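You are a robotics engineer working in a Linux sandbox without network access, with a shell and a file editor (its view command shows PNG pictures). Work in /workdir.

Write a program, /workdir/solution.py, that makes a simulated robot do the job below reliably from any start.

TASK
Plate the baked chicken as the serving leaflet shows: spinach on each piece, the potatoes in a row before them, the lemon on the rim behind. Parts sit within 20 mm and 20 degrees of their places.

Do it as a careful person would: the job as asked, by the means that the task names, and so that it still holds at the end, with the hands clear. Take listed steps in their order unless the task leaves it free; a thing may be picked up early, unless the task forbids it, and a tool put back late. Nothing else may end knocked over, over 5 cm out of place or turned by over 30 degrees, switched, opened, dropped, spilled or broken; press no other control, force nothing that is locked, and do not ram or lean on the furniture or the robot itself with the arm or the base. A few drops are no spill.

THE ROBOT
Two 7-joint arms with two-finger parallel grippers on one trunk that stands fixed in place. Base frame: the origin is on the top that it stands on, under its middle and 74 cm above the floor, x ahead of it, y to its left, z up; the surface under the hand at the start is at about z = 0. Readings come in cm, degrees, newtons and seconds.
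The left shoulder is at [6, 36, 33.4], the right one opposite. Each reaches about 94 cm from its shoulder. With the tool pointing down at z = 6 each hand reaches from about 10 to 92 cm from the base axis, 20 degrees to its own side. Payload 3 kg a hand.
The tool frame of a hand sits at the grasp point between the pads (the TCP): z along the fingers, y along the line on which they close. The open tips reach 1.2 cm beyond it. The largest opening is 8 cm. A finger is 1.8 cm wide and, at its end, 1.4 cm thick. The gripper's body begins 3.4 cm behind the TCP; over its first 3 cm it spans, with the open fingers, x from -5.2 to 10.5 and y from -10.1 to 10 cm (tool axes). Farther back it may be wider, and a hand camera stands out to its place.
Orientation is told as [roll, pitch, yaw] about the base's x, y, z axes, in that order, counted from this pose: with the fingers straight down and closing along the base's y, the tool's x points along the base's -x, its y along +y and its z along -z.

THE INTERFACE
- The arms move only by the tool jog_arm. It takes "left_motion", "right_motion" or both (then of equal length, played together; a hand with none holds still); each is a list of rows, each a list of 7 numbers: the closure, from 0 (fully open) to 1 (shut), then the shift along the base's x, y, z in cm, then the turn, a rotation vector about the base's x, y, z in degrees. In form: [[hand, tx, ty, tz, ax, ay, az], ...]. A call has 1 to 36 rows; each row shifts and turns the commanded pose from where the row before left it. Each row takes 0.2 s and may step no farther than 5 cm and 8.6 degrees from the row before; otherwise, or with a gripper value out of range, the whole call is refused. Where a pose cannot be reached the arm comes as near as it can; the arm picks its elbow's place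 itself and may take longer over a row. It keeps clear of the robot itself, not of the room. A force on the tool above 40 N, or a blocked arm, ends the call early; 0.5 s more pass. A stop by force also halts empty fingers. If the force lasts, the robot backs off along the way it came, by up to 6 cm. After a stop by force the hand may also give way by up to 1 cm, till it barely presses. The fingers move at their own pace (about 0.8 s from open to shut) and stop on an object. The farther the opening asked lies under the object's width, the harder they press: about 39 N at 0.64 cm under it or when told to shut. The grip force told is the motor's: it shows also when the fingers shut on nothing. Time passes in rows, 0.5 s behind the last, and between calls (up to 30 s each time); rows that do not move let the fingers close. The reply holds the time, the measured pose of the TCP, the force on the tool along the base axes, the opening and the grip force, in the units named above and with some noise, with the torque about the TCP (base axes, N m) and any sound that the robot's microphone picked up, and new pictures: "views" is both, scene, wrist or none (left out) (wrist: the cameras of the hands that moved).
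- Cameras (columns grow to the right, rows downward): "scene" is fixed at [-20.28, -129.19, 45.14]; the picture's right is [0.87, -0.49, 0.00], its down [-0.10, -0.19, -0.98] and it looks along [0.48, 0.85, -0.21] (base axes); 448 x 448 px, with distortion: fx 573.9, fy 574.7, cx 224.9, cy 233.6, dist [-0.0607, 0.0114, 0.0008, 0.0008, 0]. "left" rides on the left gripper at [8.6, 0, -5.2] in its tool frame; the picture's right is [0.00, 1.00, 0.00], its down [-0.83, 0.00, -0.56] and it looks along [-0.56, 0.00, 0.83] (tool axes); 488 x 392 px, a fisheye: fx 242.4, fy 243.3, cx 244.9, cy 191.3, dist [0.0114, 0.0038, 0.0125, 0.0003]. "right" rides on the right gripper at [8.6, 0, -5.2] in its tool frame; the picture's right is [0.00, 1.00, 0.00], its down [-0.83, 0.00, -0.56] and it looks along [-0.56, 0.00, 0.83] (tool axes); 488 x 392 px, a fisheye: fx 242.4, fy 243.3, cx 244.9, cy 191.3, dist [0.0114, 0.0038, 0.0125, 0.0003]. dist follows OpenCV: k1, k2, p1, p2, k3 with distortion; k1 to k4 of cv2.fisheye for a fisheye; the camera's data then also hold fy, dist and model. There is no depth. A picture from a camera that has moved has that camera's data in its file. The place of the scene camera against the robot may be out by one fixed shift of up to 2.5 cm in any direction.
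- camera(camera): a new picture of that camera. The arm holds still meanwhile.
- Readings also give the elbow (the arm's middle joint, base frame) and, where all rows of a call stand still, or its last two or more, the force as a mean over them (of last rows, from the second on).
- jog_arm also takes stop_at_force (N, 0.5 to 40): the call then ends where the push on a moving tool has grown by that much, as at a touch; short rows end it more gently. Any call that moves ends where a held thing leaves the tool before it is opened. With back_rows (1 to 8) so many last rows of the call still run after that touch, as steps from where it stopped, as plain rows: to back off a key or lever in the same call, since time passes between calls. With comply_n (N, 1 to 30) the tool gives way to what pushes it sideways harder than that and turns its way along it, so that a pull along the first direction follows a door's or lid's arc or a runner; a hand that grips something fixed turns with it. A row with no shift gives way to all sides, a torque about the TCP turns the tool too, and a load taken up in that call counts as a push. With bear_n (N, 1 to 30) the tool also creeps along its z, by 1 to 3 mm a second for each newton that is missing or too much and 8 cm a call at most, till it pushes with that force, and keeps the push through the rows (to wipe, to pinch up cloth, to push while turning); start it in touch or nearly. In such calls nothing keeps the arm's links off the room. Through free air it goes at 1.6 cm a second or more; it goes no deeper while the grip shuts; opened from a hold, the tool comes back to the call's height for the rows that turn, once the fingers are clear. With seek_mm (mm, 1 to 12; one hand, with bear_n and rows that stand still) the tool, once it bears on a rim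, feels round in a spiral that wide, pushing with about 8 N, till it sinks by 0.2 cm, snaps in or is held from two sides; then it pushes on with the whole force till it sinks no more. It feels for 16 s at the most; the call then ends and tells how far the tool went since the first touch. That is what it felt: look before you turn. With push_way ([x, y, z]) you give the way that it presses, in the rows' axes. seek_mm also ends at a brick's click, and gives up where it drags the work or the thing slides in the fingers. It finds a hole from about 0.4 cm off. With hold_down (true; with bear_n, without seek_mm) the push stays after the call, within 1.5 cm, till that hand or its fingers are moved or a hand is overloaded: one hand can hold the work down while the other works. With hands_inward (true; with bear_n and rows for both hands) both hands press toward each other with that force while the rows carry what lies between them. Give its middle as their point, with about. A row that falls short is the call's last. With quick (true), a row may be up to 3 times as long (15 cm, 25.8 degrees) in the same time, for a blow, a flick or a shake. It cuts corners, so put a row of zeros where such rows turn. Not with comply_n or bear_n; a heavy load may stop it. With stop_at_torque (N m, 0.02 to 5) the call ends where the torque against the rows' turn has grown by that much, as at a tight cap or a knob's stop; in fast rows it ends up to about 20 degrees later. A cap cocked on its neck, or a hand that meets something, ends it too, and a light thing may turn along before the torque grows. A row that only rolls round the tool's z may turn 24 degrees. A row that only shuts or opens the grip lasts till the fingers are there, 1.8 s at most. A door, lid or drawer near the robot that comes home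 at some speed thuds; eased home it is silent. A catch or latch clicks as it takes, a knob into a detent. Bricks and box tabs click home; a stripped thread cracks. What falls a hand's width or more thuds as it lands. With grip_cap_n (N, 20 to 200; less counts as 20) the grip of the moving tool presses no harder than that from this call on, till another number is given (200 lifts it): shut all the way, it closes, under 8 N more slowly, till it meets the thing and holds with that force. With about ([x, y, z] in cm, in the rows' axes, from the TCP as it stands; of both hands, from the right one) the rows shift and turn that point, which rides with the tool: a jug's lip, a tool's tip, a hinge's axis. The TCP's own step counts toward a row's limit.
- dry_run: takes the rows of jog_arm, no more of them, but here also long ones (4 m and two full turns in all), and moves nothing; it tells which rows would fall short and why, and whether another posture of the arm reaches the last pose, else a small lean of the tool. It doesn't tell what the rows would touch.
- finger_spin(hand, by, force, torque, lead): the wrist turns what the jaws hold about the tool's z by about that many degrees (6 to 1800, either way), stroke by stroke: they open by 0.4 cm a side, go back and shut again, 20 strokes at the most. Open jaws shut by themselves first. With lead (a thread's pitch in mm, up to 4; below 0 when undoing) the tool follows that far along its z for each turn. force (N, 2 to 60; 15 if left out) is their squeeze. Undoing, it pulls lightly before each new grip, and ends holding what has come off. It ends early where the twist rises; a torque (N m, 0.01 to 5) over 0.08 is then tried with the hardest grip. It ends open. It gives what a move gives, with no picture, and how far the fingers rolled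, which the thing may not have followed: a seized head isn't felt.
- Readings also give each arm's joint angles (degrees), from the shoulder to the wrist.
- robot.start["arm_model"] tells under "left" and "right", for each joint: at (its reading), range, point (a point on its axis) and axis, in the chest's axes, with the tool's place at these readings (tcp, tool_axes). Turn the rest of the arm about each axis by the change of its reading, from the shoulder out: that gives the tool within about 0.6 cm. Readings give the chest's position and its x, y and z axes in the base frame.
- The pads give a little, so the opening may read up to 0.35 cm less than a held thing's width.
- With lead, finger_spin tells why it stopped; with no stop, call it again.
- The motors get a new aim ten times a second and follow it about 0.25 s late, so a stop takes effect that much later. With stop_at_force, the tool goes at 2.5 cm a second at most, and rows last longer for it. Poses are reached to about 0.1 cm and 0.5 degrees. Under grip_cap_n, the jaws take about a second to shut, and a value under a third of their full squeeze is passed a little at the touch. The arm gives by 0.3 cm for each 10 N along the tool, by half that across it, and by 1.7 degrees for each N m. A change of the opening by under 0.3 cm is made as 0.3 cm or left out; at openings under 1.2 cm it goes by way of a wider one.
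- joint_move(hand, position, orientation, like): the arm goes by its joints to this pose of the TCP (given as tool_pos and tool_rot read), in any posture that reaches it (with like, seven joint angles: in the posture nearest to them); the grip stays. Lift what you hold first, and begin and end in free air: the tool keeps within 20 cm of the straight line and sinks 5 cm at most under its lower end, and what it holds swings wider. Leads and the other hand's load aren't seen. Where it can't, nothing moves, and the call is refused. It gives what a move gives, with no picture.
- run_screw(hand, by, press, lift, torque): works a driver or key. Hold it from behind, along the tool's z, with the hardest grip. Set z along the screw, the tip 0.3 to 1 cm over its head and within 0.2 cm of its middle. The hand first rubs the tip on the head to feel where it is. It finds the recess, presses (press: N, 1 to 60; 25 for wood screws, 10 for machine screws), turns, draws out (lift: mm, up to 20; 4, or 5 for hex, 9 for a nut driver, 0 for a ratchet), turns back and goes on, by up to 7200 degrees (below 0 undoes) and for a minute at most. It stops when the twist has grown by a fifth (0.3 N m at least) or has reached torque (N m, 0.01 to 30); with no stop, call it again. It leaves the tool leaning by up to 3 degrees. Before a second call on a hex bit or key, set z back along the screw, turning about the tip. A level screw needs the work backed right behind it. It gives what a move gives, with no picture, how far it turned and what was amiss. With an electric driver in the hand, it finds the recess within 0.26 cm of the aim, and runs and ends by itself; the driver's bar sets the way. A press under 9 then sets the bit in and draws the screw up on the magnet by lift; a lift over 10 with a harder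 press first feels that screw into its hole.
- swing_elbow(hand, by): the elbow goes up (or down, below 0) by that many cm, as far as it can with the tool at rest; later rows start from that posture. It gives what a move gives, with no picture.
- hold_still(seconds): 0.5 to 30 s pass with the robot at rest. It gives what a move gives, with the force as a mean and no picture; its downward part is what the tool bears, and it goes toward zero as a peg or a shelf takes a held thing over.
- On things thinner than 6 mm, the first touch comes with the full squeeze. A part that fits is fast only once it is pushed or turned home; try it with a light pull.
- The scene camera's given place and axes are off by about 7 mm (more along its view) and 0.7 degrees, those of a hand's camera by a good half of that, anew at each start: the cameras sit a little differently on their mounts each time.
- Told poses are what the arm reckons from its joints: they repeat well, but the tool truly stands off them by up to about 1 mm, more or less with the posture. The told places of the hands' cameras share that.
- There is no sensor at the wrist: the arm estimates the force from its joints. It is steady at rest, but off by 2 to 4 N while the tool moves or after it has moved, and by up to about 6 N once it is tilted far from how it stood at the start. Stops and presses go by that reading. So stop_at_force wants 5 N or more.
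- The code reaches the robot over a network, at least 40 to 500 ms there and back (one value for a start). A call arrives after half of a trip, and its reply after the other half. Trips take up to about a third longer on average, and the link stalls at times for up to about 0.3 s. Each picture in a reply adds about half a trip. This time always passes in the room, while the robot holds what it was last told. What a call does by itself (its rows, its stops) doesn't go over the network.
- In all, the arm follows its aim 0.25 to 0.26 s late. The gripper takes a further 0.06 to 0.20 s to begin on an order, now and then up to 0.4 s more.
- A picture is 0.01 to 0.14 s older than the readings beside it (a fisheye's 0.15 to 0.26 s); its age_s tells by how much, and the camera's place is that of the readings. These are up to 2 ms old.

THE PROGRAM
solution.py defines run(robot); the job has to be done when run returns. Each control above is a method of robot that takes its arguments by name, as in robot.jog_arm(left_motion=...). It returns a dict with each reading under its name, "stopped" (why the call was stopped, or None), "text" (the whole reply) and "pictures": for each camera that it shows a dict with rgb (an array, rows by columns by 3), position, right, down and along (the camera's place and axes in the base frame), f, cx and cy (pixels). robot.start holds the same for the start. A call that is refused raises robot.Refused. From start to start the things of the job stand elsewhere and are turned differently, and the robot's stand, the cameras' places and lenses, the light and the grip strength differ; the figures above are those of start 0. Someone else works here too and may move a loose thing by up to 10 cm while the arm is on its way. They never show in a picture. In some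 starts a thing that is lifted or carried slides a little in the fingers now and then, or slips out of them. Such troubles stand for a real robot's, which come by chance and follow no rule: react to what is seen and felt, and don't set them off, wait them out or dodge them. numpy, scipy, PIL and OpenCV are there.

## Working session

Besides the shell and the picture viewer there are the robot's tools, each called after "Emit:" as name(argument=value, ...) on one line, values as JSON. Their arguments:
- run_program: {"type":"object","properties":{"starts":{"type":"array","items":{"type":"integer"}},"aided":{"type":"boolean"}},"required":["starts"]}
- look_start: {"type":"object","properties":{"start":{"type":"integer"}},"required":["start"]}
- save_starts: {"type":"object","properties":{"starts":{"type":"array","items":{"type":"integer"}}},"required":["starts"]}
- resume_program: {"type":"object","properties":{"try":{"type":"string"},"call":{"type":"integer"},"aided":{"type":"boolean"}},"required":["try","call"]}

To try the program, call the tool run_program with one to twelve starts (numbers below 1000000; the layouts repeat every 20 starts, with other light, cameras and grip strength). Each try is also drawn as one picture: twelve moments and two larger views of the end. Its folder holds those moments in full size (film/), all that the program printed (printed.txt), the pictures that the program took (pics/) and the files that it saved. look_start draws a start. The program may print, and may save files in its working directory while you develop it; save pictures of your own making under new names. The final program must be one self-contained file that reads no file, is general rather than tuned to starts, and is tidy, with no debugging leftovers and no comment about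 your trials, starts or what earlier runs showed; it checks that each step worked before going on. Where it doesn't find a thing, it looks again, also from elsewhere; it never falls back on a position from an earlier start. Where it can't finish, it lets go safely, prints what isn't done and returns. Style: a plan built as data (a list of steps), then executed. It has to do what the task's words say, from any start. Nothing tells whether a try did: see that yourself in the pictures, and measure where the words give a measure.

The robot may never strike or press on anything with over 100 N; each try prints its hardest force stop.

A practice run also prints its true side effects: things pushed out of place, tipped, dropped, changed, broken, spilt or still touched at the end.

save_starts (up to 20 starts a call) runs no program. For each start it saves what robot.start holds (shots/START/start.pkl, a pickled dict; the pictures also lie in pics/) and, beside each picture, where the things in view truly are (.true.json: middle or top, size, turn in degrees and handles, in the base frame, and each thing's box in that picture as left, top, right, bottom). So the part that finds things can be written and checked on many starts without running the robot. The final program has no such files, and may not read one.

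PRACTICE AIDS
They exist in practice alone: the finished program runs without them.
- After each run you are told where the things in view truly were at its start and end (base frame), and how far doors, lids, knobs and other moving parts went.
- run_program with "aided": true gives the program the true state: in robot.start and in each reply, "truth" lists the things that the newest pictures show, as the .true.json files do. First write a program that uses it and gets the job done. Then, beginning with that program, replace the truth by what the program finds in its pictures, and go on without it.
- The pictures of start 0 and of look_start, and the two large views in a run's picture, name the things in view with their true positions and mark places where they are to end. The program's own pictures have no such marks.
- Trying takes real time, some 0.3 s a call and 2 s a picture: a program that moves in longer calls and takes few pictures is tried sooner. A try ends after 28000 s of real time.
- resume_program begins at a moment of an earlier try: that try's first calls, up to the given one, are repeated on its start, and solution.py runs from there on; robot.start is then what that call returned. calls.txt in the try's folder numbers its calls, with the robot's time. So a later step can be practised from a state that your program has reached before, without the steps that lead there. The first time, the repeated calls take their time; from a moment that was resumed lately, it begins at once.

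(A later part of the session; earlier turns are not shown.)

```bash
cd /workdir && cat src/3_plan.py
```

```text
# ------------------------------------------------------------------ the hands' shape and reach

SHOULDERS = {'left': np.array([6.0, 36.0, 33.4]), 'right': np.array([6.0, -36.0, 33.4])}
SIDES = {'left': 1, 'right': -1}
OTHER = {'left': 'right', 'right': 'left'}
WIDE_OPEN, FINGERTIP = 8.0, 1.2
CAMERA = np.array([8.6, 0.0, -5.2])
FINGER = np.array([[x, share * thickness, z]
                   for z, thickness in ((FINGERTIP, 1.4), (0.3, 1.45), (-0.6, 1.5), (-1.4, 2.0), (-2.2, 2.6))
                   for x in (-0.9, 0, 0.9) for share in (0, 0.5, 1)])
KNUCKLE = np.array([*itertools.product((-1.2, 1.2), (0, 3.2), (-3.4,))])
PALM = np.array([*itertools.product((-2.2, 0, 2.2), np.linspace(-10.1, 10.1, 25), (-3.4,)),
                 *itertools.product((-2.8, 2.8), (-10.1, 10.1), (-6.5, -10)),
                 *itertools.product((-5.3, -3.7), (-1.7, 0, 1.7), (-4.2, -8)),
                 *itertools.product((7.5, 9, 10.6), (-1.3, 0, 1.3), (-4.6, -7)),
                 *itertools.product((-7, 7), (-7, 7), (-24,))])


def tool_axes(pose):
    return Rotation.from_euler('xyz', pose[3:], degrees=True).as_matrix() * [-1, 1, -1]


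def placed(points, pose):
    return points @ tool_axes(pose).T + pose[:3]


def hand_shape(opening):
    """Points on the fingers, the palm and the wrist, in the tool's axes."""
    finger = FINGER + [0, opening / 2, 0]
    return np.vstack([finger, finger * [1, -1, 1], PALM])


def withdrawn(pose, distance):
    """The pose drawn back along the fingers."""
    return np.r_[pose[:3] - distance * tool_axes(pose)[:, 2], pose[3:]]


def raised_to(pose, z):
    return withdrawn(pose, (z - pose[2]) / -tool_axes(pose)[2, 2])


def wrist_middle(hand, pose):
    """The yaw at which the last joint is in the middle of its range."""
    x, y, _ = withdrawn(pose, 20.7)[:3] - SHOULDERS[hand]
    return math.degrees(math.atan2(y, x)) - 45 * SIDES[hand]


def unwound(hand, pose):
    """The pose with its yaw counted as the last joint turns."""
    middle = wrist_middle(hand, pose)
    return np.r_[pose[:5], middle + wrapped(pose[5] - middle)]


def in_reach(hand, pose):
    """Whether the arm gets there with its elbow up and away from the other arm."""
    axis = tool_axes(pose)[:, 2]
    to_shoulder = SHOULDERS[hand] - (pose[:3] - 20.7 * axis)
    along = to_shoulder @ axis
    span = math.hypot(along, length(to_shoulder - along * axis) - 8.8)
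    return (21.4 < span < 70 and abs(pose[5] - wrist_middle(hand, pose)) < 152
            and length(pose[:2] - SHOULDERS[OTHER[hand]][:2]) > 27)


def hands_near(xy):
    return sorted(SHOULDERS, key=lambda hand: length(xy - SHOULDERS[hand][:2]))


def between(poses, step, turn):
    """The poses after the first, with more in between so that no step is longer than given."""
    filled = []
    for a, b in zip(poses, poses[1:]):
        count = max(1, math.ceil(length(b[:3] - a[:3]) / step), math.ceil(np.abs(b[3:] - a[3:]).sum() / turn))
        filled += [a + (b - a) * k / count for k in range(1, count + 1)]
    return filled


# ------------------------------------------------------------------ planning moves

HOVER = 6.0         # how far a hand stays back before it goes in
RELEASE_GAP = 0.35  # how far each finger stands off a piece that it has let go
SPARES = (0.7, 0.45, 0.25)  # how far each finger may stand off a piece on the way in
LEAST_ROOM, FAIR_ROOM, AMPLE_ROOM = 0.18, 0.35, 0.6
PITCHES = (0, 10, 20, 28, 36, -10, -20)
NUDGES = ((0, 0.5), (0, -0.5), (-0.5, 0), (0.5, 0), (-0.4, 0.4), (-0.4, -0.4))  # for a place that is tight


@dataclass(frozen=True)
class Hold:
    """How a hand meets a piece: 'pinch' grips it, 'cage' pushes it about between loose
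    fingers, 'press' drags it under the shut fingertips."""
    hand: str
    way: str
    turn: float
    pitch: float
    shift: float
    height: float
    opening: float = 0.0

    def pose(self, food):
        yaw = food.yaw + self.turn
        xy = food.xy + turned([self.shift, 0], yaw)
        if self.way == 'cage':
            xy = xy + turned([0, 0.25], food.yaw)
        roll = food.slope * math.cos(math.radians(self.turn)) if food.kind is LEMON else 0.0
        xy = xy + turned([0, -self.height * math.sin(math.radians(roll))], yaw)
        return unwound(self.hand, np.r_[xy, food.z + self.height, roll, self.pitch, yaw])

    def width(self, kind):
        """The width of a piece between the pads; a potato is wider across its corners."""
        return kind.grip_width + 0.2 * (kind is POTATO) * math.sin(math.radians(2 * self.turn)) ** 2

    def release(self, kind):
        return 0.0 if self.way == 'press' else 2 * (kind.half[1] + RELEASE_GAP)


@dataclass(frozen=True)
class Move:
    """Take a piece to a goal: through the air, or along its floor by way of some stations."""
    food: Food
    goal: Food
    hold: Hold
    stations: tuple = ()

    def load(self):
        """Points on the piece in the hand, in the tool's axes."""
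        taken = self.hold.pose(self.food)
        return (food_shape(self.food) - taken[:3]) @ tool_axes(taken)

    def slide_route(self):
        start = self.hold.pose(self.food)
        return [np.r_[self.hold.pose(station)[:2], start[2:5], start[5] + station.yaw - self.food.yaw]
                for station in (self.food, *self.stations, self.goal)]


class Planner:
    """Chooses holds and routes that keep the hand clear of everything in the scene."""

    def __init__(self, scene):
        self.scene = scene

    def free(self, hand, pose, shape, margin, skip=None):
        points = placed(shape, pose)
        return (in_reach(hand, pose) and self.scene.headroom(points) > margin
                and self.scene.room(points, skip) > margin)

    def route(self, hand, start, goal, shape, margin=1.0, skip=None):
        """Poses that lead to the goal: straight, or turning at a place with room for that."""
        z = max(start[2], goal[2])
        ways = [[goal]]
        for rise, (x, y) in itertools.product((0, 6), ((35, 18), (36, 36), (28, 0))):
            hub = [x, y * SIDES[hand], z + rise]
            ways.append([np.r_[hub, start[3:]], np.r_[hub, goal[3:]], goal])
        for way in ways:
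            if all(self.free(hand, pose, shape, margin, skip) for pose in between([start] + way, 1.5, 12)):
                return way
        return None

    def carry_route(self, move, start):
        """The lowest way for a held piece from the start pose to a little over its goal."""
        end = move.hold.pose(move.goal)
        taken = move.hold.pose(move.food)
        shape = np.vstack([hand_shape(move.food.kind.grip_width), move.load()])
        for z in max(start[2], end[2] + 1.5, taken[2] + 1.5) + np.arange(0, 7.5, 0.75):
            up = raised_to(start, z)
            way = self.route(move.hold.hand, up, raised_to(end, z), shape, 0.7, move.food)
            if way:
                return [up] + way
        return None

    def room_to_enter(self, hold, food, opening, skip):
        """The least room that the hand has on its way in to a piece; below zero if it can't."""
        pose = hold.pose(food)
        if not (in_reach(hold.hand, pose) and in_reach(hold.hand, withdrawn(pose, HOVER))):
            return -1.0
        shape = hand_shape(opening)
        points = np.vstack([placed(shape, withdrawn(pose, back)) for back in (0, 1.2, 3)])
        on_floor = food.kind is LEMON and hold.way == 'pinch'
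        if self.scene.headroom(points) < (-0.15 if on_floor else 0.1):
            return -1.0
        return self.scene.room(points, skip)

    def holds(self, hand, food, way, pitch, askew=False):
        """The holds at this pitch with room for the fingers, as (cost, room, hold), the best first."""
        kind, found = food.kind, []
        if way == 'press' and any(other.rides_on(food) for other in self.scene.foods):
            return []
        turns = range(0, 360, 30 if way == 'press' else 15 if askew and kind is POTATO else min(kind.repeat, 180))
        heights = {'pinch': kind.grip_heights, 'cage': (2.1, 2.35), 'press': (kind.height + FINGERTIP,)}[way]
        for turn, shift, height in itertools.product(turns, kind.grip_shifts, heights):
            hold = Hold(hand, way, turn, pitch, shift, height)
            best = LEAST_ROOM
            for spare in SPARES:
                if spare <= best:
                    break
                opening = 0.0 if way == 'press' else 2 * (kind.half[1] + spare)
                room = min(self.room_to_enter(hold, food, opening, food), spare)
                if room > best:
                    best, hold = room, replace(hold, opening=opening)
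                if room < -0.5:
                    break
            if best > LEAST_ROOM:
                cost = (4 * (SPARES[0] - best) + 1.5 * abs(shift) + 0.3 * heights.index(height)
                        + 0.003 * abs(hold.pose(food)[5]) + 10 * (hold.width(kind) - kind.grip_width))
                found.append((cost, best, hold))
        return sorted(found, key=lambda item: item[0])

    def landings(self, food, holds, places):
        """Moves with these holds to these places that leave room to let go, the best first."""
        options = []
        for place in places:
            if self.scene.room(food_shape(place, 0.2), food) < -0.1:
                continue
            for (cost, _, hold), turn, drop in itertools.product(holds, range(0, 360, max(food.kind.repeat, 45)), (0, 0.3)):
                goal = replace(place, yaw=place.yaw + turn, z=place.z + drop)
                room = self.room_to_enter(hold, goal, hold.release(food.kind), food)
                swing = abs(hold.pose(goal)[5] - hold.pose(food)[5])
                if room > 0.0:
                    options.append((cost + 3 * max(SPARES[0] - room, 0) + 0.004 * swing + drop, Move(food, goal, hold)))
        return [move for _, move in sorted(options, key=lambda item: item[0])]

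    def carries(self, hand, food, place, least_room):
        """Moves that take a piece through the air to a place, the best first."""
        if min(self.scene.room(food_shape(food, lift), food) for lift in (1, 2, 3)) < -0.35:
            return
        nudged = [self.scene.resting(food.kind, place.xy + turned(nudge, self.scene.plate.yaw), place.yaw)
                  for nudge in NUDGES if food.kind is not SPINACH]
        for pitch in (0,) if food.kind is LEMON else PITCHES:
            holds = [item for item in self.holds(hand, food, 'pinch', pitch, least_room <= LEAST_ROOM)[:12]
                     if item[1] > least_room]
            for move in (self.landings(food, holds, [place]) or self.landings(food, holds, nudged))[:3]:
                if self.carry_route(move, move.hold.pose(food)):
                    yield move

    def sliding_holds(self, hand, food, ways):
        return [hold for way in ways for pitch in PITCHES for _, _, hold in self.holds(hand, food, way, pitch)[:4]]

    def slides(self, hand, food, place, ways, least_room):
        """Moves that slide a piece along its floor to where it can be carried from."""
        holds = self.sliding_holds(hand, food, ways)
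        for distance in (2.0, 3.0, 4.5, 6.5, 9.0, 12.0) if holds else ():
            for *stations, goal in self.tracks(food, distance, 'cage' in ways):
                move = next(filter(self.hand_follows, (Move(food, goal, hold, tuple(stations)) for hold in holds)), None)
                if move and self.can_carry_from(move, place, least_room):
                    yield move

    def drags(self, hand, food, place):
        """Moves that drag a piece on the plate straight to its place, or a part of the way."""
        if self.scene.on_plate(food) and not self.scene.under(food) and not self.scene.under(place):
            turn = np.clip(wrapped(place.yaw - food.yaw, food.kind.repeat), -60, 60)
            holds = self.sliding_holds(hand, food, ('press',))
            for share in (1.0, 0.0):
                goal = replace(place, yaw=food.yaw + share * turn)
                if (share or length(goal.xy - food.xy) > 1.0) and self.piece_passes([food, goal]):
                    yield from itertools.islice(filter(self.hand_follows, (Move(food, goal, hold, (food,)) for hold in holds)), 2)

    def tracks(self, food, distance, caged):
        """Free tracks of this length, the best first. A caged wedge goes only sideways, but it
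        can be turned before and after."""
        found = []
        for first, way, last in (itertools.product((0, 40, -40), (90, -90, 70, -70, 110, -110), (0, 40, -40, 80, -80))
                                 if caged else itertools.product((0,), range(0, 360, 30), (0,))):
            start = replace(food, yaw=food.yaw + first)
            moved = self.scene.resting(food.kind, start.world(turned([distance, 0], way)), start.yaw)
            goal = replace(moved, yaw=moved.yaw + last)
            room = self.scene.room(food_shape(goal), food)
            stays_on_plate = max(length(piece.xy - self.scene.plate.xy) for piece in (food, goal)) < PLATE_RADIUS - 2
            if (room > 0.8 and abs(goal.z - food.z) < (1.4 if stays_on_plate else 0.2)
                    and self.piece_passes([food, start, moved, goal])):
                found.append(((2 * abs(first) + abs(last)) / 40 - room + abs(goal.z - food.z), [start, moved, goal]))
        return [track for _, track in sorted(found, key=lambda item: item[0])]

    def piece_passes(self, track):
        """Whether a piece gets along a track without coming any tighter against something."""
        food = track[0]
        tight = min(self.scene.room(food_shape(food), food), 0.15) - 0.15
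        return all(self.scene.room(food_shape(replace(a, xy=a.xy + t * (b.xy - a.xy), yaw=a.yaw + t * (b.yaw - a.yaw))),
                                   food) > tight for a, b in zip(track, track[1:]) for t in (0.2, 0.4, 0.6, 0.8, 1))

    def hand_follows(self, move):
        if move.hold.way != 'press' and abs(move.goal.z - move.food.z) > 0.2:
            return False
        shape = hand_shape(move.hold.release(move.food.kind))
        return all(self.free(move.hold.hand, pose, shape, 0.08, move.food)
                   for pose in between(move.slide_route(), 1.0, 15))

    def can_carry_from(self, slide, place, least_room):
        """Whether the piece, once slid, can be carried to its place with room to spare."""
        foods = self.scene.foods
        self.scene.exchange(slide.food, slide.goal)
        carry = next(self.carries(slide.hold.hand, slide.goal, place, least_room), None)
        self.scene.foods = foods
        return carry is not None

    def moves(self, pieces, place):
        """All ways of getting one of these pieces to a place, or ready to go there, the best first."""
        pieces = sorted(pieces, key=lambda food: length(food.xy - SHOULDERS[hands_near(food.xy)[0]][:2]))
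        usual = ('cage',) if place.kind is LEMON else ('pinch', 'press')
        for rank in (0, 1):
            jobs = [(hands_near(food.xy)[rank], food, place) for food in pieces]
            for job in jobs:
                yield from self.carries(*job, FAIR_ROOM)
            for job in jobs:
                yield from self.drags(*job)
            for job in reversed(jobs):
                yield from self.slides(*job, usual, AMPLE_ROOM)
            for job in jobs:
                yield from self.carries(*job, LEAST_ROOM)
            for job in reversed(jobs):
                yield from self.slides(*job, ('press',), FAIR_ROOM)

    def clearances(self, pieces, place):
        """Moves that take a neighbour of these pieces, or of their place, out of the way."""
        def nearness(other):
            return min(other.outside(other.kind, food_shape(food)).min() for food in (*pieces, place))

        neighbours = [other for other in self.scene.foods if other not in pieces and not place.rides_on(other)]
        for other in sorted(neighbours, key=nearness):
            if nearness(other) < 2.0:
                for spot in self.open_spots(other)[:3]:
                    yield from itertools.islice(self.moves([other], spot), 2)

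    def open_spots(self, food):
        """Places on the floor of the pan or the tray with room all round for a piece, the nearest first."""
        spots = [self.scene.resting(food.kind, spot.world([x, y]), food.yaw)
                 for spot in self.scene.vessels.values() for x in (-5, 0, 5) for y in (-3, 0, 3)]
        return sorted((spot for spot in spots if self.scene.room(food_shape(spot), food) > 2.2),
                      key=lambda spot: length(spot.xy - food.xy))

    def viewpoints(self, hand, xy, height, yaw):
        """Poses with the camera over a point, or as near to that as there is room for."""
        for back, rise, pitch in itertools.product((0, 2, 4, 7, 10), (0, 5), (20, 30)):
            pose = np.array([0.0, 0.0, 0.0, 0.0, pitch, yaw])
            pose[:3] = np.r_[xy, height + rise] - [back, 0, 0] - tool_axes(pose) @ CAMERA
            pose = unwound(hand, pose)
            if self.free(hand, pose, hand_shape(WIDE_OPEN), 1.5):
                yield pose
```

```bash
cd /workdir && cat src/2_vision.py; cat dev/debug.py; cat dev/build.py
```

```text
# ------------------------------------------------------------------ pictures

FIELD_OF_VIEW = 62.0  # degrees off the camera's axis that the lens shows
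PALM_ROW = 333        # the palm hides the rows from here on


@dataclass(frozen=True)
class Camera:
    """How a camera truly sits (shift and turn in its own axes), and the gains that make white white."""
    mount: tuple = (0.0,) * 6
    gains: tuple = (1.0,) * 3


class Picture:
    """A picture from a hand camera. What the hand or its load hides is NaN."""

    def __init__(self, data, camera, hidden):
        self.data, self.hidden = data, hidden
        self.position, self.axes = self.mounted(camera.mount)
        rows, columns = np.indices(data['rgb'].shape[:2])
        blind = np.uint8((np.hypot(columns - data['cx'], rows - data['cy']) > data['f'] * math.radians(FIELD_OF_VIEW))
                         | (rows >= PALM_ROW))
        for points in hidden:
            cv2.fillConvexPoly(blind, cv2.convexHull(np.int32(self.pixels(points))), 1)
        self.rgb = np.float32(np.minimum(data['rgb'] * np.array(camera.gains) / 255, min(camera.gains)))
        self.rgb[cv2.dilate(blind, np.ones((9, 9))) > 0] = np.nan

    def through(self, camera):
        """The same picture, read with another idea of its camera."""
        return Picture(self.data, camera, self.hidden)

    def mounted(self, mount):
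        """The camera's position and axes if it sits like this."""
        told = np.array([self.data[axis] for axis in ('right', 'down', 'along')], float)
        turn = Rotation.from_rotvec(mount[3:], degrees=True).as_matrix()
        return self.data['position'] + np.dot(mount[:3], told), turn @ told

    def pixels(self, points):
        x, y, z = np.moveaxis((points - self.position) @ self.axes.T, -1, 0)
        aside = np.hypot(x, y) + 1e-9
        angle = np.arctan2(aside, z)
        scale = angle * np.polyval([*self.data['dist'][::-1], 1], np.minimum(angle, 1.4) ** 2) / aside
        return np.stack([self.data['cx'] + self.data['f'] * scale * x,
                         self.data['cy'] + self.data['fy'] * scale * y], -1)

    def colours(self, points):
        """The colours at a grid of points in the room."""
        return cv2.remap(self.rgb, np.float32(self.pixels(points)), None, cv2.INTER_LINEAR, borderValue=(np.nan,) * 3)

    def flattened(self, points, z):
        """Where the lines of sight through points cross a height."""
        eye = self.position
        return eye[:2] + (points[..., :2] - eye[:2]) * (z - eye[2]) / (points[..., 2:] - eye[2])

    def slant(self, xy):
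        """How far a place is from straight under the camera, for each cm of the camera's height."""
        return length(xy - self.position[:2]) / self.position[2]


def grid(middle, half, step):
    """A square of points round a middle; x grows with the rows and y with the columns."""
    steps = step * np.arange(-round(half / step), round(half / step) + 1)
    return np.stack(np.meshgrid(steps, steps, indexing='ij'), -1) + middle


def blurred(image, cells):
    return cv2.GaussianBlur(image, (0, 0), cells)


def hue_and_saturation(rgb):
    red, green, blue = np.moveaxis(rgb, -1, 0)
    most, least = np.maximum(np.maximum(red, green), blue), np.minimum(np.minimum(red, green), blue)
    return np.degrees(np.arctan2(math.sqrt(3) * (green - blue), 2 * red - green - blue)), (most - least) / (most + 0.03)


# ------------------------------------------------------------------ matching outlines

@dataclass(frozen=True, eq=False)
class Looks:
    """What a thing looks like."""
    body: np.ndarray
    level: float         # the height of its outline over its underside
    hues: tuple          # where its colour fades in and out; empty for white and steel
    depths: tuple        # how far in from its outline that colour is tested
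    turns: range         # the ways it may lie
    sure: float          # the score from which it counts as found
    grain: float = 0.0   # how rough its surface looks at least

    @property
    def span(self):
        return 1.25 * length(self.body[:, :2]).max() + 1.0


def rim(half, corner, height):
    return at_height(outline(Vessel('', half, corner, height, 0, 0, 0), 120)[0], height)


EDGE_RADIUS, EDGE_HEIGHT = 13.27, 2.2  # of the plate, as it shows
LEAFLET_FOOT = np.array([[LEAFLET_LEAN * z, y, z] for y in (-LEAFLET_HALF_WIDTH, LEAFLET_HALF_WIDTH) for z in (0, 3)])
LOOKS = {
    CHICKEN: Looks(BODIES[CHICKEN], 1.3, (18, 24, 34, 41), (0.4, 0.9, 1.5), range(0, 360, 10), 0.98, 0.8),
    SPINACH: Looks(BODIES[SPINACH], 0.85, (45, 54, 100, 120), (0.4, 0.9, 1.4), range(1), 1.0),
    POTATO: Looks(BODIES[POTATO], 1.25, (24, 31, 44, 70), (0.4, 0.8, 1.2), range(0, 90, 30), 1.12),
    LEMON: Looks(BODIES[LEMON], 0.6, (35, 42, 60, 70), (0.3, 0.6), range(0, 360, 15), 1.2),
    PLATE: Looks(rim((EDGE_RADIUS,) * 2, EDGE_RADIUS, EDGE_HEIGHT), EDGE_HEIGHT, (), (0.4, 1.0), range(1), 0.9),
    PAN: Looks(rim(PAN.half, PAN.corner, PAN.height), PAN.height, (), (0.4,), range(0, 180, 3), 1.0),
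    TRAY: Looks(rim(TRAY.half, TRAY.corner, TRAY.height), TRAY.height, (), (0.9, 1.5), range(0, 180, 3), 1.08),
    LEAFLET: Looks(LEAFLET_FOOT, 0.0, (), (0.4, 1.0), range(-20, 21, 2), 0.7),
}
PROBES = 96   # points round an outline
BLOOM = 0.18  # how far glare may eat into an outline


class Chart:
    """A square of a picture, laid flat at one height, with its edges and colours."""

    def __init__(self, picture, middle, half, z, step):
        self.picture, self.points, self.z, self.step = picture, grid(middle, half, step), z, step
        rgb = blurred(picture.colours(at_height(self.points, z)), 0.8)
        red, green, blue = np.moveaxis(np.log(rgb + 0.1), -1, 0)
        gx, gy = np.gradient([green, 3 * (red - green), 1.5 * (green - blue)], step, axis=(1, 2))
        self.seen = np.isfinite(gx[0] + gy[0])
        xx, yy, xy = np.nan_to_num([(gx * gx).sum(0), (gy * gy).sum(0), (gx * gy).sum(0)])
        self.grain = blurred(xx + yy, 2.5)
        self.edges = np.dstack([xx - yy, 2 * xy]) / (self.grain + 0.1)[..., None]
        self.hue, self.saturation = hue_and_saturation(np.nan_to_num(rgb))

    def layers(self, looks):
        """The edges as doubled directions, and how well the colour suits a thing."""
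        if not looks.hues:
            return np.float32(np.dstack([self.edges, np.interp(self.saturation, (0.12, 0.3), (1, 0)) * self.seen]))
        tint = np.interp(self.hue, looks.hues, (0, 1, 1, 0)) * np.interp(self.saturation, (0.08, 0.2), (0, 1))
        return np.float32(np.dstack([self.edges, tint * np.minimum((self.grain + 1e-3) / (looks.grain + 1e-3), 1)]))

    def probes(self, looks, spot, z):
        """For a thing lying at a spot: rings of points, counted from the spot, on its outline, just
        inside, outside and farther inside it; and the doubled direction of the outline at each."""
        body = at_height(spot.world(looks.body[:, :2]), looks.body[:, 2] + z)
        hull = cv2.convexHull(np.float32(self.picture.flattened(body, self.z) - spot.xy))[:, 0]
        hull = np.vstack([hull, hull[:1]])
        way = np.r_[0, np.cumsum(length(np.diff(hull, axis=0)))]
        ring = np.stack([np.interp(np.arange(PROBES) * way[-1] / PROBES, way, part) for part in hull.T], -1)
        outward = turned(np.roll(ring, -1, 0) - np.roll(ring, 1, 0), -90)
        outward /= length(outward)[:, None]
        rings = np.array([ring - depth * outward for depth in (0, BLOOM, -0.5, *looks.depths)])
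        x, y = outward.T
        return np.clip(rings, -looks.span, looks.span), np.stack([x * x - y * y, 2 * x * y], -1)

    def scores(self, looks, xy, z, yaws, stride=1):
        """How well a thing fits at each yaw and point, with the outline that it shows at xy; and these points."""
        layers, step = self.layers(looks), self.step * stride
        if stride > 1:
            layers = np.ascontiguousarray(blurred(layers, stride / 2)[::stride, ::stride])
        most, scores = round(looks.span / step), []
        for yaw in yaws:
            rings, ways = self.probes(looks, Spot(xy, yaw), z)
            cells = np.int32(np.round(rings / step)) + most
            kernel = np.zeros((2 * most + 1, 2 * most + 1, 3), np.float32)
            np.add.at(kernel[..., :2], tuple(cells[0].T), ways)
            np.add.at(kernel[..., 2], tuple(cells[2].T), -0.35)
            np.add.at(kernel[..., 2], tuple(cells[3:].T), 0.7 / len(looks.depths))
            scores.append(cv2.matchTemplate(layers, kernel / PROBES, cv2.TM_CCORR))
        return np.array(scores), self.points[::stride, ::stride][most:-most, most:-most]

    def peaks(self, looks):
        """The spots where a thing fits best, the best first."""
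        scores, points = self.scores(looks, self.picture.position[:2], self.z - looks.level, looks.turns, 2)
        best = scores.max(0)
        peaks = np.argwhere((best == cv2.dilate(best, np.ones((9, 9)))) & (best > 0.6 * looks.sure))
        return [Spot(points[row, column], looks.turns[scores[:, row, column].argmax()])
                for row, column in sorted(peaks, key=lambda peak: -best[tuple(peak)])]


@dataclass(frozen=True, eq=False)
class Sighting(Spot):
    fit: float    # how closely the outline fits; tells one place and turn from another
    score: float  # how much of the outline and colour is there
    shown: float  # the share of the outline that is in view


def sighted(picture, looks, xy, z, yaws, reach, step=0.1):
    """A thing fitted closely to a picture, within reach of a point."""
    chart = Chart(picture, xy, looks.span + reach, z + looks.level, step)
    scores, points = chart.scores(looks, xy, z, yaws)
    turn, row, column = np.unravel_index(scores.argmax(), scores.shape)
    rings, ways = chart.probes(looks, Spot(xy, yaws[turn]), z)
    cells = tuple(np.moveaxis(np.int32(np.round((points[row, column] + rings - chart.points[0, 0]) / step)), -1, 0))
    layers, seen = chart.layers(looks)[cells], chart.seen[cells].all(0)
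    edge = uniform_filter1d((layers[:2, :, :2] * ways).sum(-1), PROBES // 12, mode='wrap').max(0)
    edge, inside, outside = (values[seen].sum() / max(seen.sum(), 1)
                             for values in (np.minimum(edge, 1), layers[3:, :, 2].mean(0), layers[2, :, 2]))
    score = edge * min(inside / 0.3, 1) + 0.5 * inside - 0.25 * outside
    FEAT.update(edge=edge, tin=inside, tout=outside)  #D
    return Sighting(points[row, column], yaws[turn], scores.max(), score, seen.mean())
FEAT = {}  #D


# ------------------------------------------------------------------ finding the dishes

# How thickly the plate's rim is printed, from 0 to 9, in steps of 5 degrees from its far side on.
PLATE_PRINT = '126787300543001111136756873767768575873448886446963224327324578654569882'


def found_dish(picture, dish, step=0.1):
    """A dish, or the leaflet, that is in full view; else None."""
    looks = LOOKS[dish]
    chart = Chart(picture, picture.position[:2], 0.6 * picture.position[2] + looks.span, looks.level, 0.16)
    for spot in chart.peaks(looks)[:2]:
        turns = spot.yaw + np.arange(-2, 2.1, 0.5) if len(looks.turns) > 1 else [0.0]
        sighting = sighted(picture, looks, spot.xy, 0.0, turns, 1.5, step)
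        if sighting.score > looks.sure and sighting.shown > 0.7:
            return sighting
    return None


def plate_heading(picture, xy):
    """The way from the plate's thickest flowers to its far side, from how the print runs round its rim."""
    angles = np.arange(360)
    ring = np.arange(8.6, 12.8, 0.1)[:, None, None] * np.stack([np.cos(np.radians(angles)), np.sin(np.radians(angles))], -1)
    rgb = picture.colours(at_height(ring + xy, np.interp(length(ring), *PLATE_PROFILE)))
    grey = np.float32(np.where(hue_and_saturation(rgb)[1] < 0.25, rgb[..., 1] + 0.02, 1))
    ink = np.sqrt(np.mean(1 - grey / cv2.morphologyEx(grey, cv2.MORPH_CLOSE, np.ones((9, 5))), 0))
    pattern = np.interp(angles, angles[::5], [int(digit) for digit in PLATE_PRINT], period=360)
    return wrapped(float(np.argmax([np.roll(pattern - pattern.mean(), angle) @ ink for angle in angles])))


def rim_points(picture, xy, reach):
    """Points where the white of the plate ends, within reach of where its rim is thought to be."""
    ring, outward = outline(PLATE, 160)
    steps = np.linspace(-reach, reach, 25)
    rgb = picture.colours(at_height(xy + ring[:, None] + steps[:, None] * outward[:, None], EDGE_HEIGHT))
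    fall = -np.gradient(cv2.GaussianBlur(2 * rgb[..., 2] - rgb[..., 0], (5, 1), 0), steps, axis=1)
    seen, fall = np.isfinite(fall).all(1), np.nan_to_num(fall)
    peak = 1 + fall[:, 1:-1].argmax(1)
    before, top, after = (fall[np.arange(len(ring)), peak + k] for k in (-1, 0, 1))
    between_steps = np.clip((after - before) / (4 * top - 2 * before - 2 * after + 1e-9), -1, 1)
    offsets = steps[peak] + (steps[1] - steps[0]) * between_steps
    return at_height(xy + ring + offsets[:, None] * outward, EDGE_HEIGHT)[seen & (top > 0.25)]


def white_gains(pictures, xy):
    """The gains that make the plate's well grey."""
    well = at_height(grid(xy, 5.0, 0.25), PLATE.floor)
    colours = np.vstack([picture.through(Camera()).colours(well).reshape(-1, 3) for picture in pictures])
    colours = colours[np.ptp(colours, axis=1) < 0.5]
    colours = colours[colours.max(1) <= max(0.94, np.percentile(colours.max(1), 10))]
    return np.median(colours.mean(1, keepdims=True) / (colours + 1e-3), 0)


def calibrated(pictures, xy):
    """The camera whose pictures agree best on one round, white plate; and the middle of that plate."""
    camera = Camera(gains=tuple(white_gains(pictures, xy)))
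    values = np.r_[np.zeros(6), xy, 0.0]
    for reach in (1.5, 0.6, 0.4):
        pictures = [picture.through(camera) for picture in pictures]
        sights = [(rim_points(picture, values[6:8], reach) - picture.position) @ picture.axes.T for picture in pictures]

        def misfit(values):
            mount, middle, bleed = values[:6], values[6:8], values[8]
            parts = [mount / [0.3, 0.3, 0.5, 0.4, 0.4, 0.4], [bleed / 0.2]]
            for picture, sight in zip(pictures, sights):
                position, axes = picture.mounted(mount)
                rays = sight @ axes
                points = position + rays * (EDGE_HEIGHT - position[2]) / rays[:, 2:]
                pixels = (length(points[:, :2] - middle) - EDGE_RADIUS) / length(sight) * picture.data['f']
                parts.append(2 * (pixels - bleed))
            return np.concatenate(parts)

        values = least_squares(misfit, values, loss='cauchy').x
        camera = replace(camera, mount=tuple(values[:6]))
    FEAT.update(bleed=values[8], cost=np.mean(np.log1p(misfit(values) ** 2)))  #D
    return camera, values[6:8]


def dish_in_place(picture, dish, spot):
    """A known dish fitted anew; the same if too little of it shows; None if it is no longer there."""
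    looks = LOOKS[dish]
    sighting = sighted(picture, looks, spot.xy, 0.0, spot.yaw + np.array([0] if dish is PLATE else [-0.5, 0, 0.5]), 0.5)
    if sighting.shown > 0.4 and sighting.score < 0.65 * looks.sure:
        return None
    return sighting if sighting.shown > 0.8 and sighting.score > looks.sure else spot


def observe_dishes(scene, picture):
    """Follows the dishes under the camera, and looks for those that are missing."""
    for dish, spot in list(scene.dishes.items()):
        if picture.slant(spot.xy) < 0.5:
            scene.dishes[dish] = dish_in_place(picture, dish, spot)
            if scene.dishes[dish] is None:
                del scene.dishes[dish]
    for dish in scene.missing():
        seen = found_dish(picture, dish)
        if seen:
            scene.dishes[dish] = Spot(seen.xy, plate_heading(picture, seen.xy)) if dish is PLATE else seen


# ------------------------------------------------------------------ finding the food

STEEP = 0.6    # the slant up to which food is looked for
DOUBT = 0.2    # by how much a piece may fall short of its score where one is expected


def lying_at(scene, picture, kind, spot, z):
    """The piece that lies where the line of sight through a spot at a height meets something to lie on."""
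    for level in np.arange(5.0, 0.4, -0.25):
        food = scene.resting(kind, picture.flattened(np.r_[spot.xy, z], level), spot.yaw)
        if food.z + LOOKS[kind].level >= level:
            break
    return food


def refitted(scene, picture, food, reach, turn):
    """A piece fitted to a picture within some reach and turn of a guess, and how it showed."""
    kind = food.kind
    turns = {SPINACH: [0], POTATO: range(-45, 45, 5)}.get(kind, range(-turn, turn + 1, 3))
    sighting = sighted(picture, LOOKS[kind], food.xy, food.z, food.yaw + np.array(turns), reach)
    return scene.resting(kind, sighting.xy, sighting.yaw), sighting


def sightings(scene, picture, chart, kind, hints):
    """The pieces of a kind that show under the camera, the surest first. One that is known or hinted
    at is taken on less evidence; a known one stays as it was if too little of its place shows."""
    looks, eye = LOOKS[kind], picture.position
    expected = [food for food in (*scene.foods, *hints) if food.kind is kind and picture.slant(food.xy) < STEEP]
    peaks = (lying_at(scene, picture, kind, spot, chart.z) for spot in chart.peaks(looks))
    fresh = (food for food in peaks if picture.slant(food.xy) < STEEP and scene.may_show(food, eye))
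    guesses, found = expected + list(itertools.islice(fresh, kind.count + 2)), []
    if kind is CHICKEN:
        guesses += [replace(food, yaw=food.yaw + 180) for food in guesses[len(expected):]]
    for guess in guesses:
        known = guess in expected
        food, sighting = refitted(scene, picture, guess, 0.8, 12)
        ALL.append((food, sighting, known, dict(FEAT), []))  #D
        if sighting.shown < 0.65:
            found += [(0.0, guess)] * (guess in scene.foods)
        elif sighting.score > looks.sure - DOUBT * known and scene.may_show(food, eye):
            found.append((sighting.fit + 0.1 * known, food))
    return [food for _, food in sorted(found, key=lambda item: -item[0])]
ALL = []  #D


def observe_food(scene, picture, hints=()):
    """Brings the food under the camera up to date."""
    chart = Chart(picture, picture.position[:2], STEEP * picture.position[2] + 7, 1.7, 0.11)
    for kind in KINDS:
        found, taken = sightings(scene, picture, chart, kind, hints), []
        scene.foods = [food for food in scene.foods if food.kind is not kind or picture.slant(food.xy) >= STEEP]
        settled = [food for food in scene.foods if KINDS.index(food.kind) < KINDS.index(kind)]
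        for food in found:
            if len(taken) < kind.count and not any(food.overlaps(other) for other in settled + taken):
                taken.append(food)
        scene.foods = [food for food in scene.foods
                       if food.kind is not kind or not any(food.overlaps(other) for other in taken)] + taken


def confirmed(scene, picture, food):
    """The piece as it is seen from close by; None if it is not where it was thought to be."""
    seen, sighting = refitted(scene, picture, food, 1.5, 21)
    ALL.append((seen, sighting, True, dict(FEAT), []))  #D
    near = length(seen.xy - food.xy) < 0.9 and abs(seen.yaw - food.yaw) < (46 if food.kind is POTATO else 13)
    return seen if near and sighting.score > LOOKS[food.kind].sure - DOUBT else None

import pickle as _pk, time as _tm, sys as _sys, traceback as _tb
_SHOTS=[]; _LOG=[]
def LOG(*a): _LOG.append(' '.join(str(x) for x in a))
def KEEP(job,hand,reply):
    f=_sys._getframe(2); tag=f.f_code.co_name
    while tag in('picture_over','look','<listcomp>'): f=f.f_back; tag=f.f_code.co_name
    c=job.cameras[hand]; sc=job.scene
    _SHOTS.append(dict(tag=tag,hand=hand,pic=reply['pictures'][hand],truth=reply.get('truth'),pose=job.hands.pose(hand),opening=job.hands.opening(hand),cam=(c.mount,c.gains),log=len(_LOG),
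        load=job.in_hand and job.in_hand.load(),dishes={d.name:(s.xy,s.yaw) for d,s in sc.dishes.items()},leaflet=sc.leaflet and (sc.leaflet.xy,sc.leaflet.yaw),foods=[(f.kind.name,f.xy,f.yaw) for f in sc.foods]))
    _LOG.append('  [%d %s %s t=%s]'%(len(_SHOTS)-1,tag,hand[0],job.hands.readings.get('time')))
def SEEN(job): LOG('    ',' '.join('%s %.1f,%.1f/%d'%(f.kind.name[0],*f.xy,wrapped(f.yaw,f.kind.repeat)) for f in job.scene.foods),[d.name for d in job.scene.missing()] or '')
def GUARD(job):
    w=job.work
    def work():
        try: (globals().get('STAGE') or (lambda j,w:w()))(job,w)
        except (CannotGoOn,job.robot.Refused): raise
        except Exception: print(_tb.format_exc()[-900:])
    job.work=work
def FINISH(job):
    _pk.dump(_SHOTS,open('shots.pkl','wb')); open('log.txt','w').write('\n'.join(_LOG)+'\n')
    o=[]
    for st in PLAN:
        f=job.scene.plate and job.scene.served(st,3,181)
        if f: o.append('%s%.1f/%d'%(st.kind.name[0],length(job.scene.plate.local(f.xy)-st.place),wrapped(f.yaw-job.scene.plate.yaw-st.turn,f.kind.repeat)))
    print(' '.join(o),'| pics',len(_SHOTS),'cpu %.0f'%_tm.process_time(),{k:sum(l.startswith(k) for l in _LOG) for k in ('stop','jump','lost','gone','no','miss','dry','back') if any(l.startswith(k) for l in _LOG)})
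import sys,re
mode=sys.argv[1]
R=lambda p:open('/workdir/'+p).read()
vis=R('dev/2_aided.py') if mode=='aided' else R('src/2_vision.py')
s=R('src/1_model.py')+vis+R('src/3_plan.py')+R('src/4_job.py')
if mode=='final':
    s=''.join(l for l in s.splitlines(True) if not l.rstrip().endswith('#D'))
else: s+=R('dev/debug.py')
open('/workdir/solution.py','w').write(s); compile(s,'solution.py','exec'); print(len(s.splitlines()),'lines')
```

Emit:
run_program(starts=[62,63,64,65,66,67])

```text
start 62: the program ran to its end; ended at 447 s after 357 calls; force stops 0; side effects: none; picture: runs/029_start62/film.png
truly, at the start (base frame, cm): flowered serving plate middle [30.5, 1.8, 1.1], turned -89.0 degrees; baked chicken piece middle [27.3, 35.7, 1.7], turned -7.0 degrees; creamed spinach clump middle [36.6, 39.3, 1.3], turned -50.0 degrees; baked chicken piece middle [27.3, 27.3, 1.7], turned 7.0 degrees; creamed spinach clump middle [40.0, 24.3, 1.3], turned 106.0 degrees; roast potato middle [24.3, -21.7, 1.7], turned -84.0 degrees; roast potato middle [26.3, -30.1, 1.7], turned -144.0 degrees; roast potato middle [31.0, -20.6, 1.7], turned 169.0 degrees; lemon wedge middle [40.7, -20.1, 1.3], turned 112.0 degrees; serving leaflet middle [57.3, 3.0, 13.3], turned -90.0 degrees; steel tray middle [31.7, -24.4, 0.6], turned -84.0 degrees; small foil-lined pan middle [32.3, 31.5, 1.8], turned -90.0 degrees
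truly, at the end (base frame, cm): flowered serving plate middle [30.5, 1.8, 1.1], turned -89.0 degrees; baked chicken piece middle [33.1, -1.7, 2.0], turned 2.0 degrees; creamed spinach clump middle [33.0, -1.7, 4.2], turned -47.0 degrees; baked chicken piece middle [33.0, 5.2, 2.0], turned -1.0 degrees; creamed spinach clump middle [32.7, 5.5, 4.1], turned 105.0 degrees; roast potato middle [27.0, -1.7, 1.9], turned -5.0 degrees; roast potato middle [26.5, 5.5, 1.9], turned 92.0 degrees; roast potato middle [25.5, 1.7, 1.9], turned 179.0 degrees; lemon wedge middle [39.0, -20.5, 1.3], turned 111.0 degrees
Not done: lemon
c0.5/3 c0.5/0 s0.6/0 s0.7/0 p0.1/0 p0.5/0 p0.3/0 | pics 57 cpu 52 {'no': 9, 'dry': 90}

start 63: the program ran to its end; ended at 218 s after 103 calls; force stops 0; side effects: pressed on wally- with the arm or base; picture: runs/029_start63/film.png
truly, at the start (base frame, cm): flowered serving plate middle [28.0, -6.6, 1.1], turned -85.0 degrees; baked chicken piece middle [25.6, 26.6, 1.7], turned 24.0 degrees; creamed spinach clump middle [36.8, 25.3, 1.3], turned -113.0 degrees; baked chicken piece middle [27.3, 17.3, 1.7], turned 7.0 degrees; creamed spinach clump middle [41.3, 15.1, 1.3], turned -102.0 degrees; roast potato middle [23.5, -34.6, 1.7], turned -72.0 degrees; roast potato middle [28.1, -40.5, 1.7], turned -32.0 degrees; roast potato middle [28.6, -33.4, 1.7], turned 99.0 degrees; lemon wedge middle [38.2, -29.5, 1.3], turned -54.0 degrees; serving leaflet middle [57.9, -7.6, 13.3], turned -91.0 degrees; steel tray middle [31.3, -35.7, 0.6], turned -72.0 degrees
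truly, at the end (base frame, cm): flowered serving plate middle [21.0, -12.6, 1.1], turned -87.0 degrees; baked chicken piece middle [25.6, 26.6, 1.7], turned 24.0 degrees; creamed spinach clump middle [36.8, 25.3, 1.3], turned -113.0 degrees; baked chicken piece middle [27.3, 17.3, 1.7], turned 7.0 degrees; creamed spinach clump middle [41.3, 15.1, 1.3], turned -102.0 degrees; roast potato middle [23.5, -34.6, 1.7], turned -72.0 degrees; roast potato middle [28.1, -40.5, 1.7], turned -32.0 degrees; roast potato middle [28.6, -33.4, 1.7], turned 99.0 degrees; lemon wedge middle [38.2, -29.5, 1.3], turned -54.0 degrees
Stopped early: the pan was not found
Not done: right chicken, left chicken, right spinach, left spinach, left potato, right potato, middle potato, lemon
 | pics 26 cpu 27 {'stop': 6}

start 64: the program ran to its end; ended at 506 s after 332 calls; force stops 0; side effects: none; picture: runs/029_start64/film.png
truly, at the start (base frame, cm): flowered serving plate middle [31.5, -2.3, 1.1], turned -91.0 degrees; baked chicken piece middle [27.0, 30.5, 1.7], turned -7.0 degrees; creamed spinach clump middle [42.1, 30.8, 1.3], turned -41.0 degrees; baked chicken piece middle [27.0, 22.1, 1.7], turned 7.0 degrees; creamed spinach clump middle [42.1, 19.8, 1.3], turned 7.0 degrees; roast potato middle [22.8, -28.6, 1.7], turned -79.0 degrees; roast potato middle [28.4, -34.9, 1.7], turned -28.0 degrees; roast potato middle [30.1, -27.2, 1.7], turned 12.0 degrees; lemon wedge middle [37.3, -23.1, 1.3], turned 9.0 degrees; serving leaflet middle [57.8, -3.0, 13.3], turned -90.0 degrees; small foil-lined pan middle [32.0, 26.4, 1.8], turned -90.0 degrees; steel tray middle [31.3, -29.9, 0.6], turned -68.0 degrees
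truly, at the end (base frame, cm): flowered serving plate middle [31.5, -2.3, 1.1], turned -91.0 degrees; baked chicken piece middle [34.0, -5.8, 2.0], turned 5.0 degrees; creamed spinach clump middle [33.7, -6.0, 4.1], turned -43.0 degrees; baked chicken piece middle [34.4, 1.0, 2.0], turned -1.0 degrees; creamed spinach clump middle [34.5, 0.9, 4.2], turned 5.0 degrees; roast potato middle [28.1, 1.3, 1.9], turned 88.0 degrees; roast potato middle [27.8, -5.7, 1.9], turned 177.0 degrees; roast potato middle [26.6, -2.2, 1.9], turned 95.0 degrees; lemon wedge middle [41.9, -2.3, 2.9], turned -91.0 degrees
The dish is plated.
c0.6/6 c0.5/0 s0.7/0 s0.5/0 p0.7/1 p0.6/5 p0.4/5 l0.3/-2 | pics 64 cpu 44 {'stop': 3, 'lost': 2, 'gone': 1}

start 65: the program ran to its end; ended at 475 s after 259 calls; force stops 0; side effects: none; picture: runs/029_start65/film.png
truly, at the start (base frame, cm): flowered serving plate middle [28.2, -2.4, 1.1], turned -92.0 degrees; creamed spinach clump middle [35.4, 33.9, 1.3], turned 0.0 degrees; creamed spinach clump middle [40.8, 22.8, 1.3], turned -106.0 degrees; roast potato middle [24.8, -26.4, 1.7], turned -86.0 degrees; roast potato middle [27.7, -33.2, 1.7], turned -46.0 degrees; roast potato middle [31.8, -26.4, 1.7], turned -6.0 degrees; lemon wedge middle [41.0, -33.7, 1.3], turned 94.0 degrees; serving leaflet middle [58.2, -2.2, 13.3], turned -90.0 degrees; steel tray middle [32.0, -29.4, 0.6], turned -86.0 degrees; small foil-lined pan middle [32.3, 26.5, 1.8], turned -90.0 degrees
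truly, at the end (base frame, cm): flowered serving plate middle [28.2, -2.4, 1.1], turned -92.0 degrees; baked chicken piece middle [30.8, -5.8, 2.0], turned -1.0 degrees; creamed spinach clump middle [31.0, -5.6, 4.2], turned -2.0 degrees; baked chicken piece middle [31.2, 1.1, 2.0], turned -5.0 degrees; creamed spinach clump middle [31.1, 0.8, 4.2], turned -109.0 degrees; roast potato middle [24.8, 1.4, 1.9], turned 93.0 degrees; roast potato middle [24.6, -5.7, 1.9], turned -91.0 degrees; roast potato middle [23.3, -2.2, 1.9], turned -9.0 degrees; lemon wedge middle [38.6, -2.8, 2.9], turned -92.0 degrees
The dish is plated.
c0.5/3 c0.7/-3 s0.5/0 s0.5/0 p0.6/0 p0.6/0 p0.4/-5 l0.3/0 | pics 50 cpu 28 {'stop': 2}

start 66: the program ran to its end; ended at 431 s after 261 calls; force stops 0; side effects: none; picture: runs/029_start66/film.png
truly, at the start (base frame, cm): flowered serving plate middle [30.4, -1.9, 1.1], turned -94.0 degrees; baked chicken piece middle [27.3, 30.7, 1.7], turned -7.0 degrees; creamed spinach clump middle [38.4, 27.7, 1.3], turned -139.0 degrees; baked chicken piece middle [27.3, 22.3, 1.7], turned 7.0 degrees; creamed spinach clump middle [38.3, 19.7, 1.3], turned -41.0 degrees; roast potato middle [26.5, -23.2, 1.7], turned -177.0 degrees; roast potato middle [28.1, -31.3, 1.7], turned -48.0 degrees; roast potato middle [33.3, -22.8, 1.7], turned 118.0 degrees; lemon wedge middle [40.9, -31.5, 1.3], turned 39.0 degrees; serving leaflet middle [58.3, -3.4, 13.3], turned -90.0 degrees; small foil-lined pan middle [32.3, 26.5, 1.8], turned -90.0 degrees; steel tray middle [32.5, -27.7, 0.6], turned -88.0 degrees
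truly, at the end (base frame, cm): flowered serving plate middle [30.4, -1.9, 1.1], turned -94.0 degrees; baked chicken piece middle [32.8, -5.6, 2.0], turned -3.0 degrees; creamed spinach clump middle [32.7, -5.8, 4.2], turned -141.0 degrees; baked chicken piece middle [33.5, 1.2, 2.0], turned -1.0 degrees; creamed spinach clump middle [33.3, 1.2, 4.2], turned -45.0 degrees; roast potato middle [26.4, -5.2, 1.9], turned -87.0 degrees; roast potato middle [27.1, 1.9, 1.9], turned 89.0 degrees; roast potato middle [25.2, -1.4, 1.9], turned 78.0 degrees; lemon wedge middle [40.6, -2.3, 2.9], turned -94.0 degrees
The dish is plated.
c0.6/3 c0.4/3 s0.8/0 s0.3/0 p0.6/5 p0.5/10 p0.1/-10 l0.7/0 | pics 51 cpu 30 {'stop': 1}

start 67: the program ran to its end; ended at 460 s after 270 calls; force stops 0; side effects: none; picture: runs/029_start67/film.png
truly, at the start (base frame, cm): flowered serving plate middle [32.8, -7.3, 1.1], turned -81.0 degrees; baked chicken piece middle [32.4, 24.8, 1.7], turned -7.0 degrees; creamed spinach clump middle [47.3, 26.9, 1.3], turned 30.0 degrees; baked chicken piece middle [32.3, 17.3, 1.7], turned 7.0 degrees; creamed spinach clump middle [44.8, 14.5, 1.3], turned 145.0 degrees; roast potato middle [29.3, -31.6, 1.7], turned -90.0 degrees; roast potato middle [31.9, -38.6, 1.7], turned -50.0 degrees; roast potato middle [36.3, -32.0, 1.7], turned -10.0 degrees; lemon wedge middle [45.0, -36.2, 1.3], turned -54.0 degrees; serving leaflet middle [63.3, -5.4, 13.3], turned -89.0 degrees; steel tray middle [36.4, -35.0, 0.6], turned -90.0 degrees; small foil-lined pan middle [37.3, 21.5, 1.8], turned -90.0 degrees
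truly, at the end (base frame, cm): flowered serving plate middle [32.8, -7.3, 1.1], turned -81.0 degrees; baked chicken piece middle [36.1, -10.3, 2.0], turned 12.0 degrees; creamed spinach clump middle [36.1, -10.2, 4.2], turned 38.0 degrees; baked chicken piece middle [35.0, -3.5, 2.0], turned 8.0 degrees; creamed spinach clump middle [35.0, -3.4, 4.2], turned 156.0 degrees; roast potato middle [28.7, -4.5, 1.9], turned 97.0 degrees; roast potato middle [27.8, -8.2, 1.9], turned 16.0 degrees; roast potato middle [29.7, -11.9, 1.9], turned -86.0 degrees; lemon wedge middle [42.9, -5.7, 2.9], turned -80.0 degrees
The dish is plated.
c0.6/3 c0.7/0 s0.6/0 s0.7/0 p0.7/-5 p0.3/-5 p0.3/15 l0.5/0 | pics 53 cpu 30 {'stop': 1, 'gone': 1}
```

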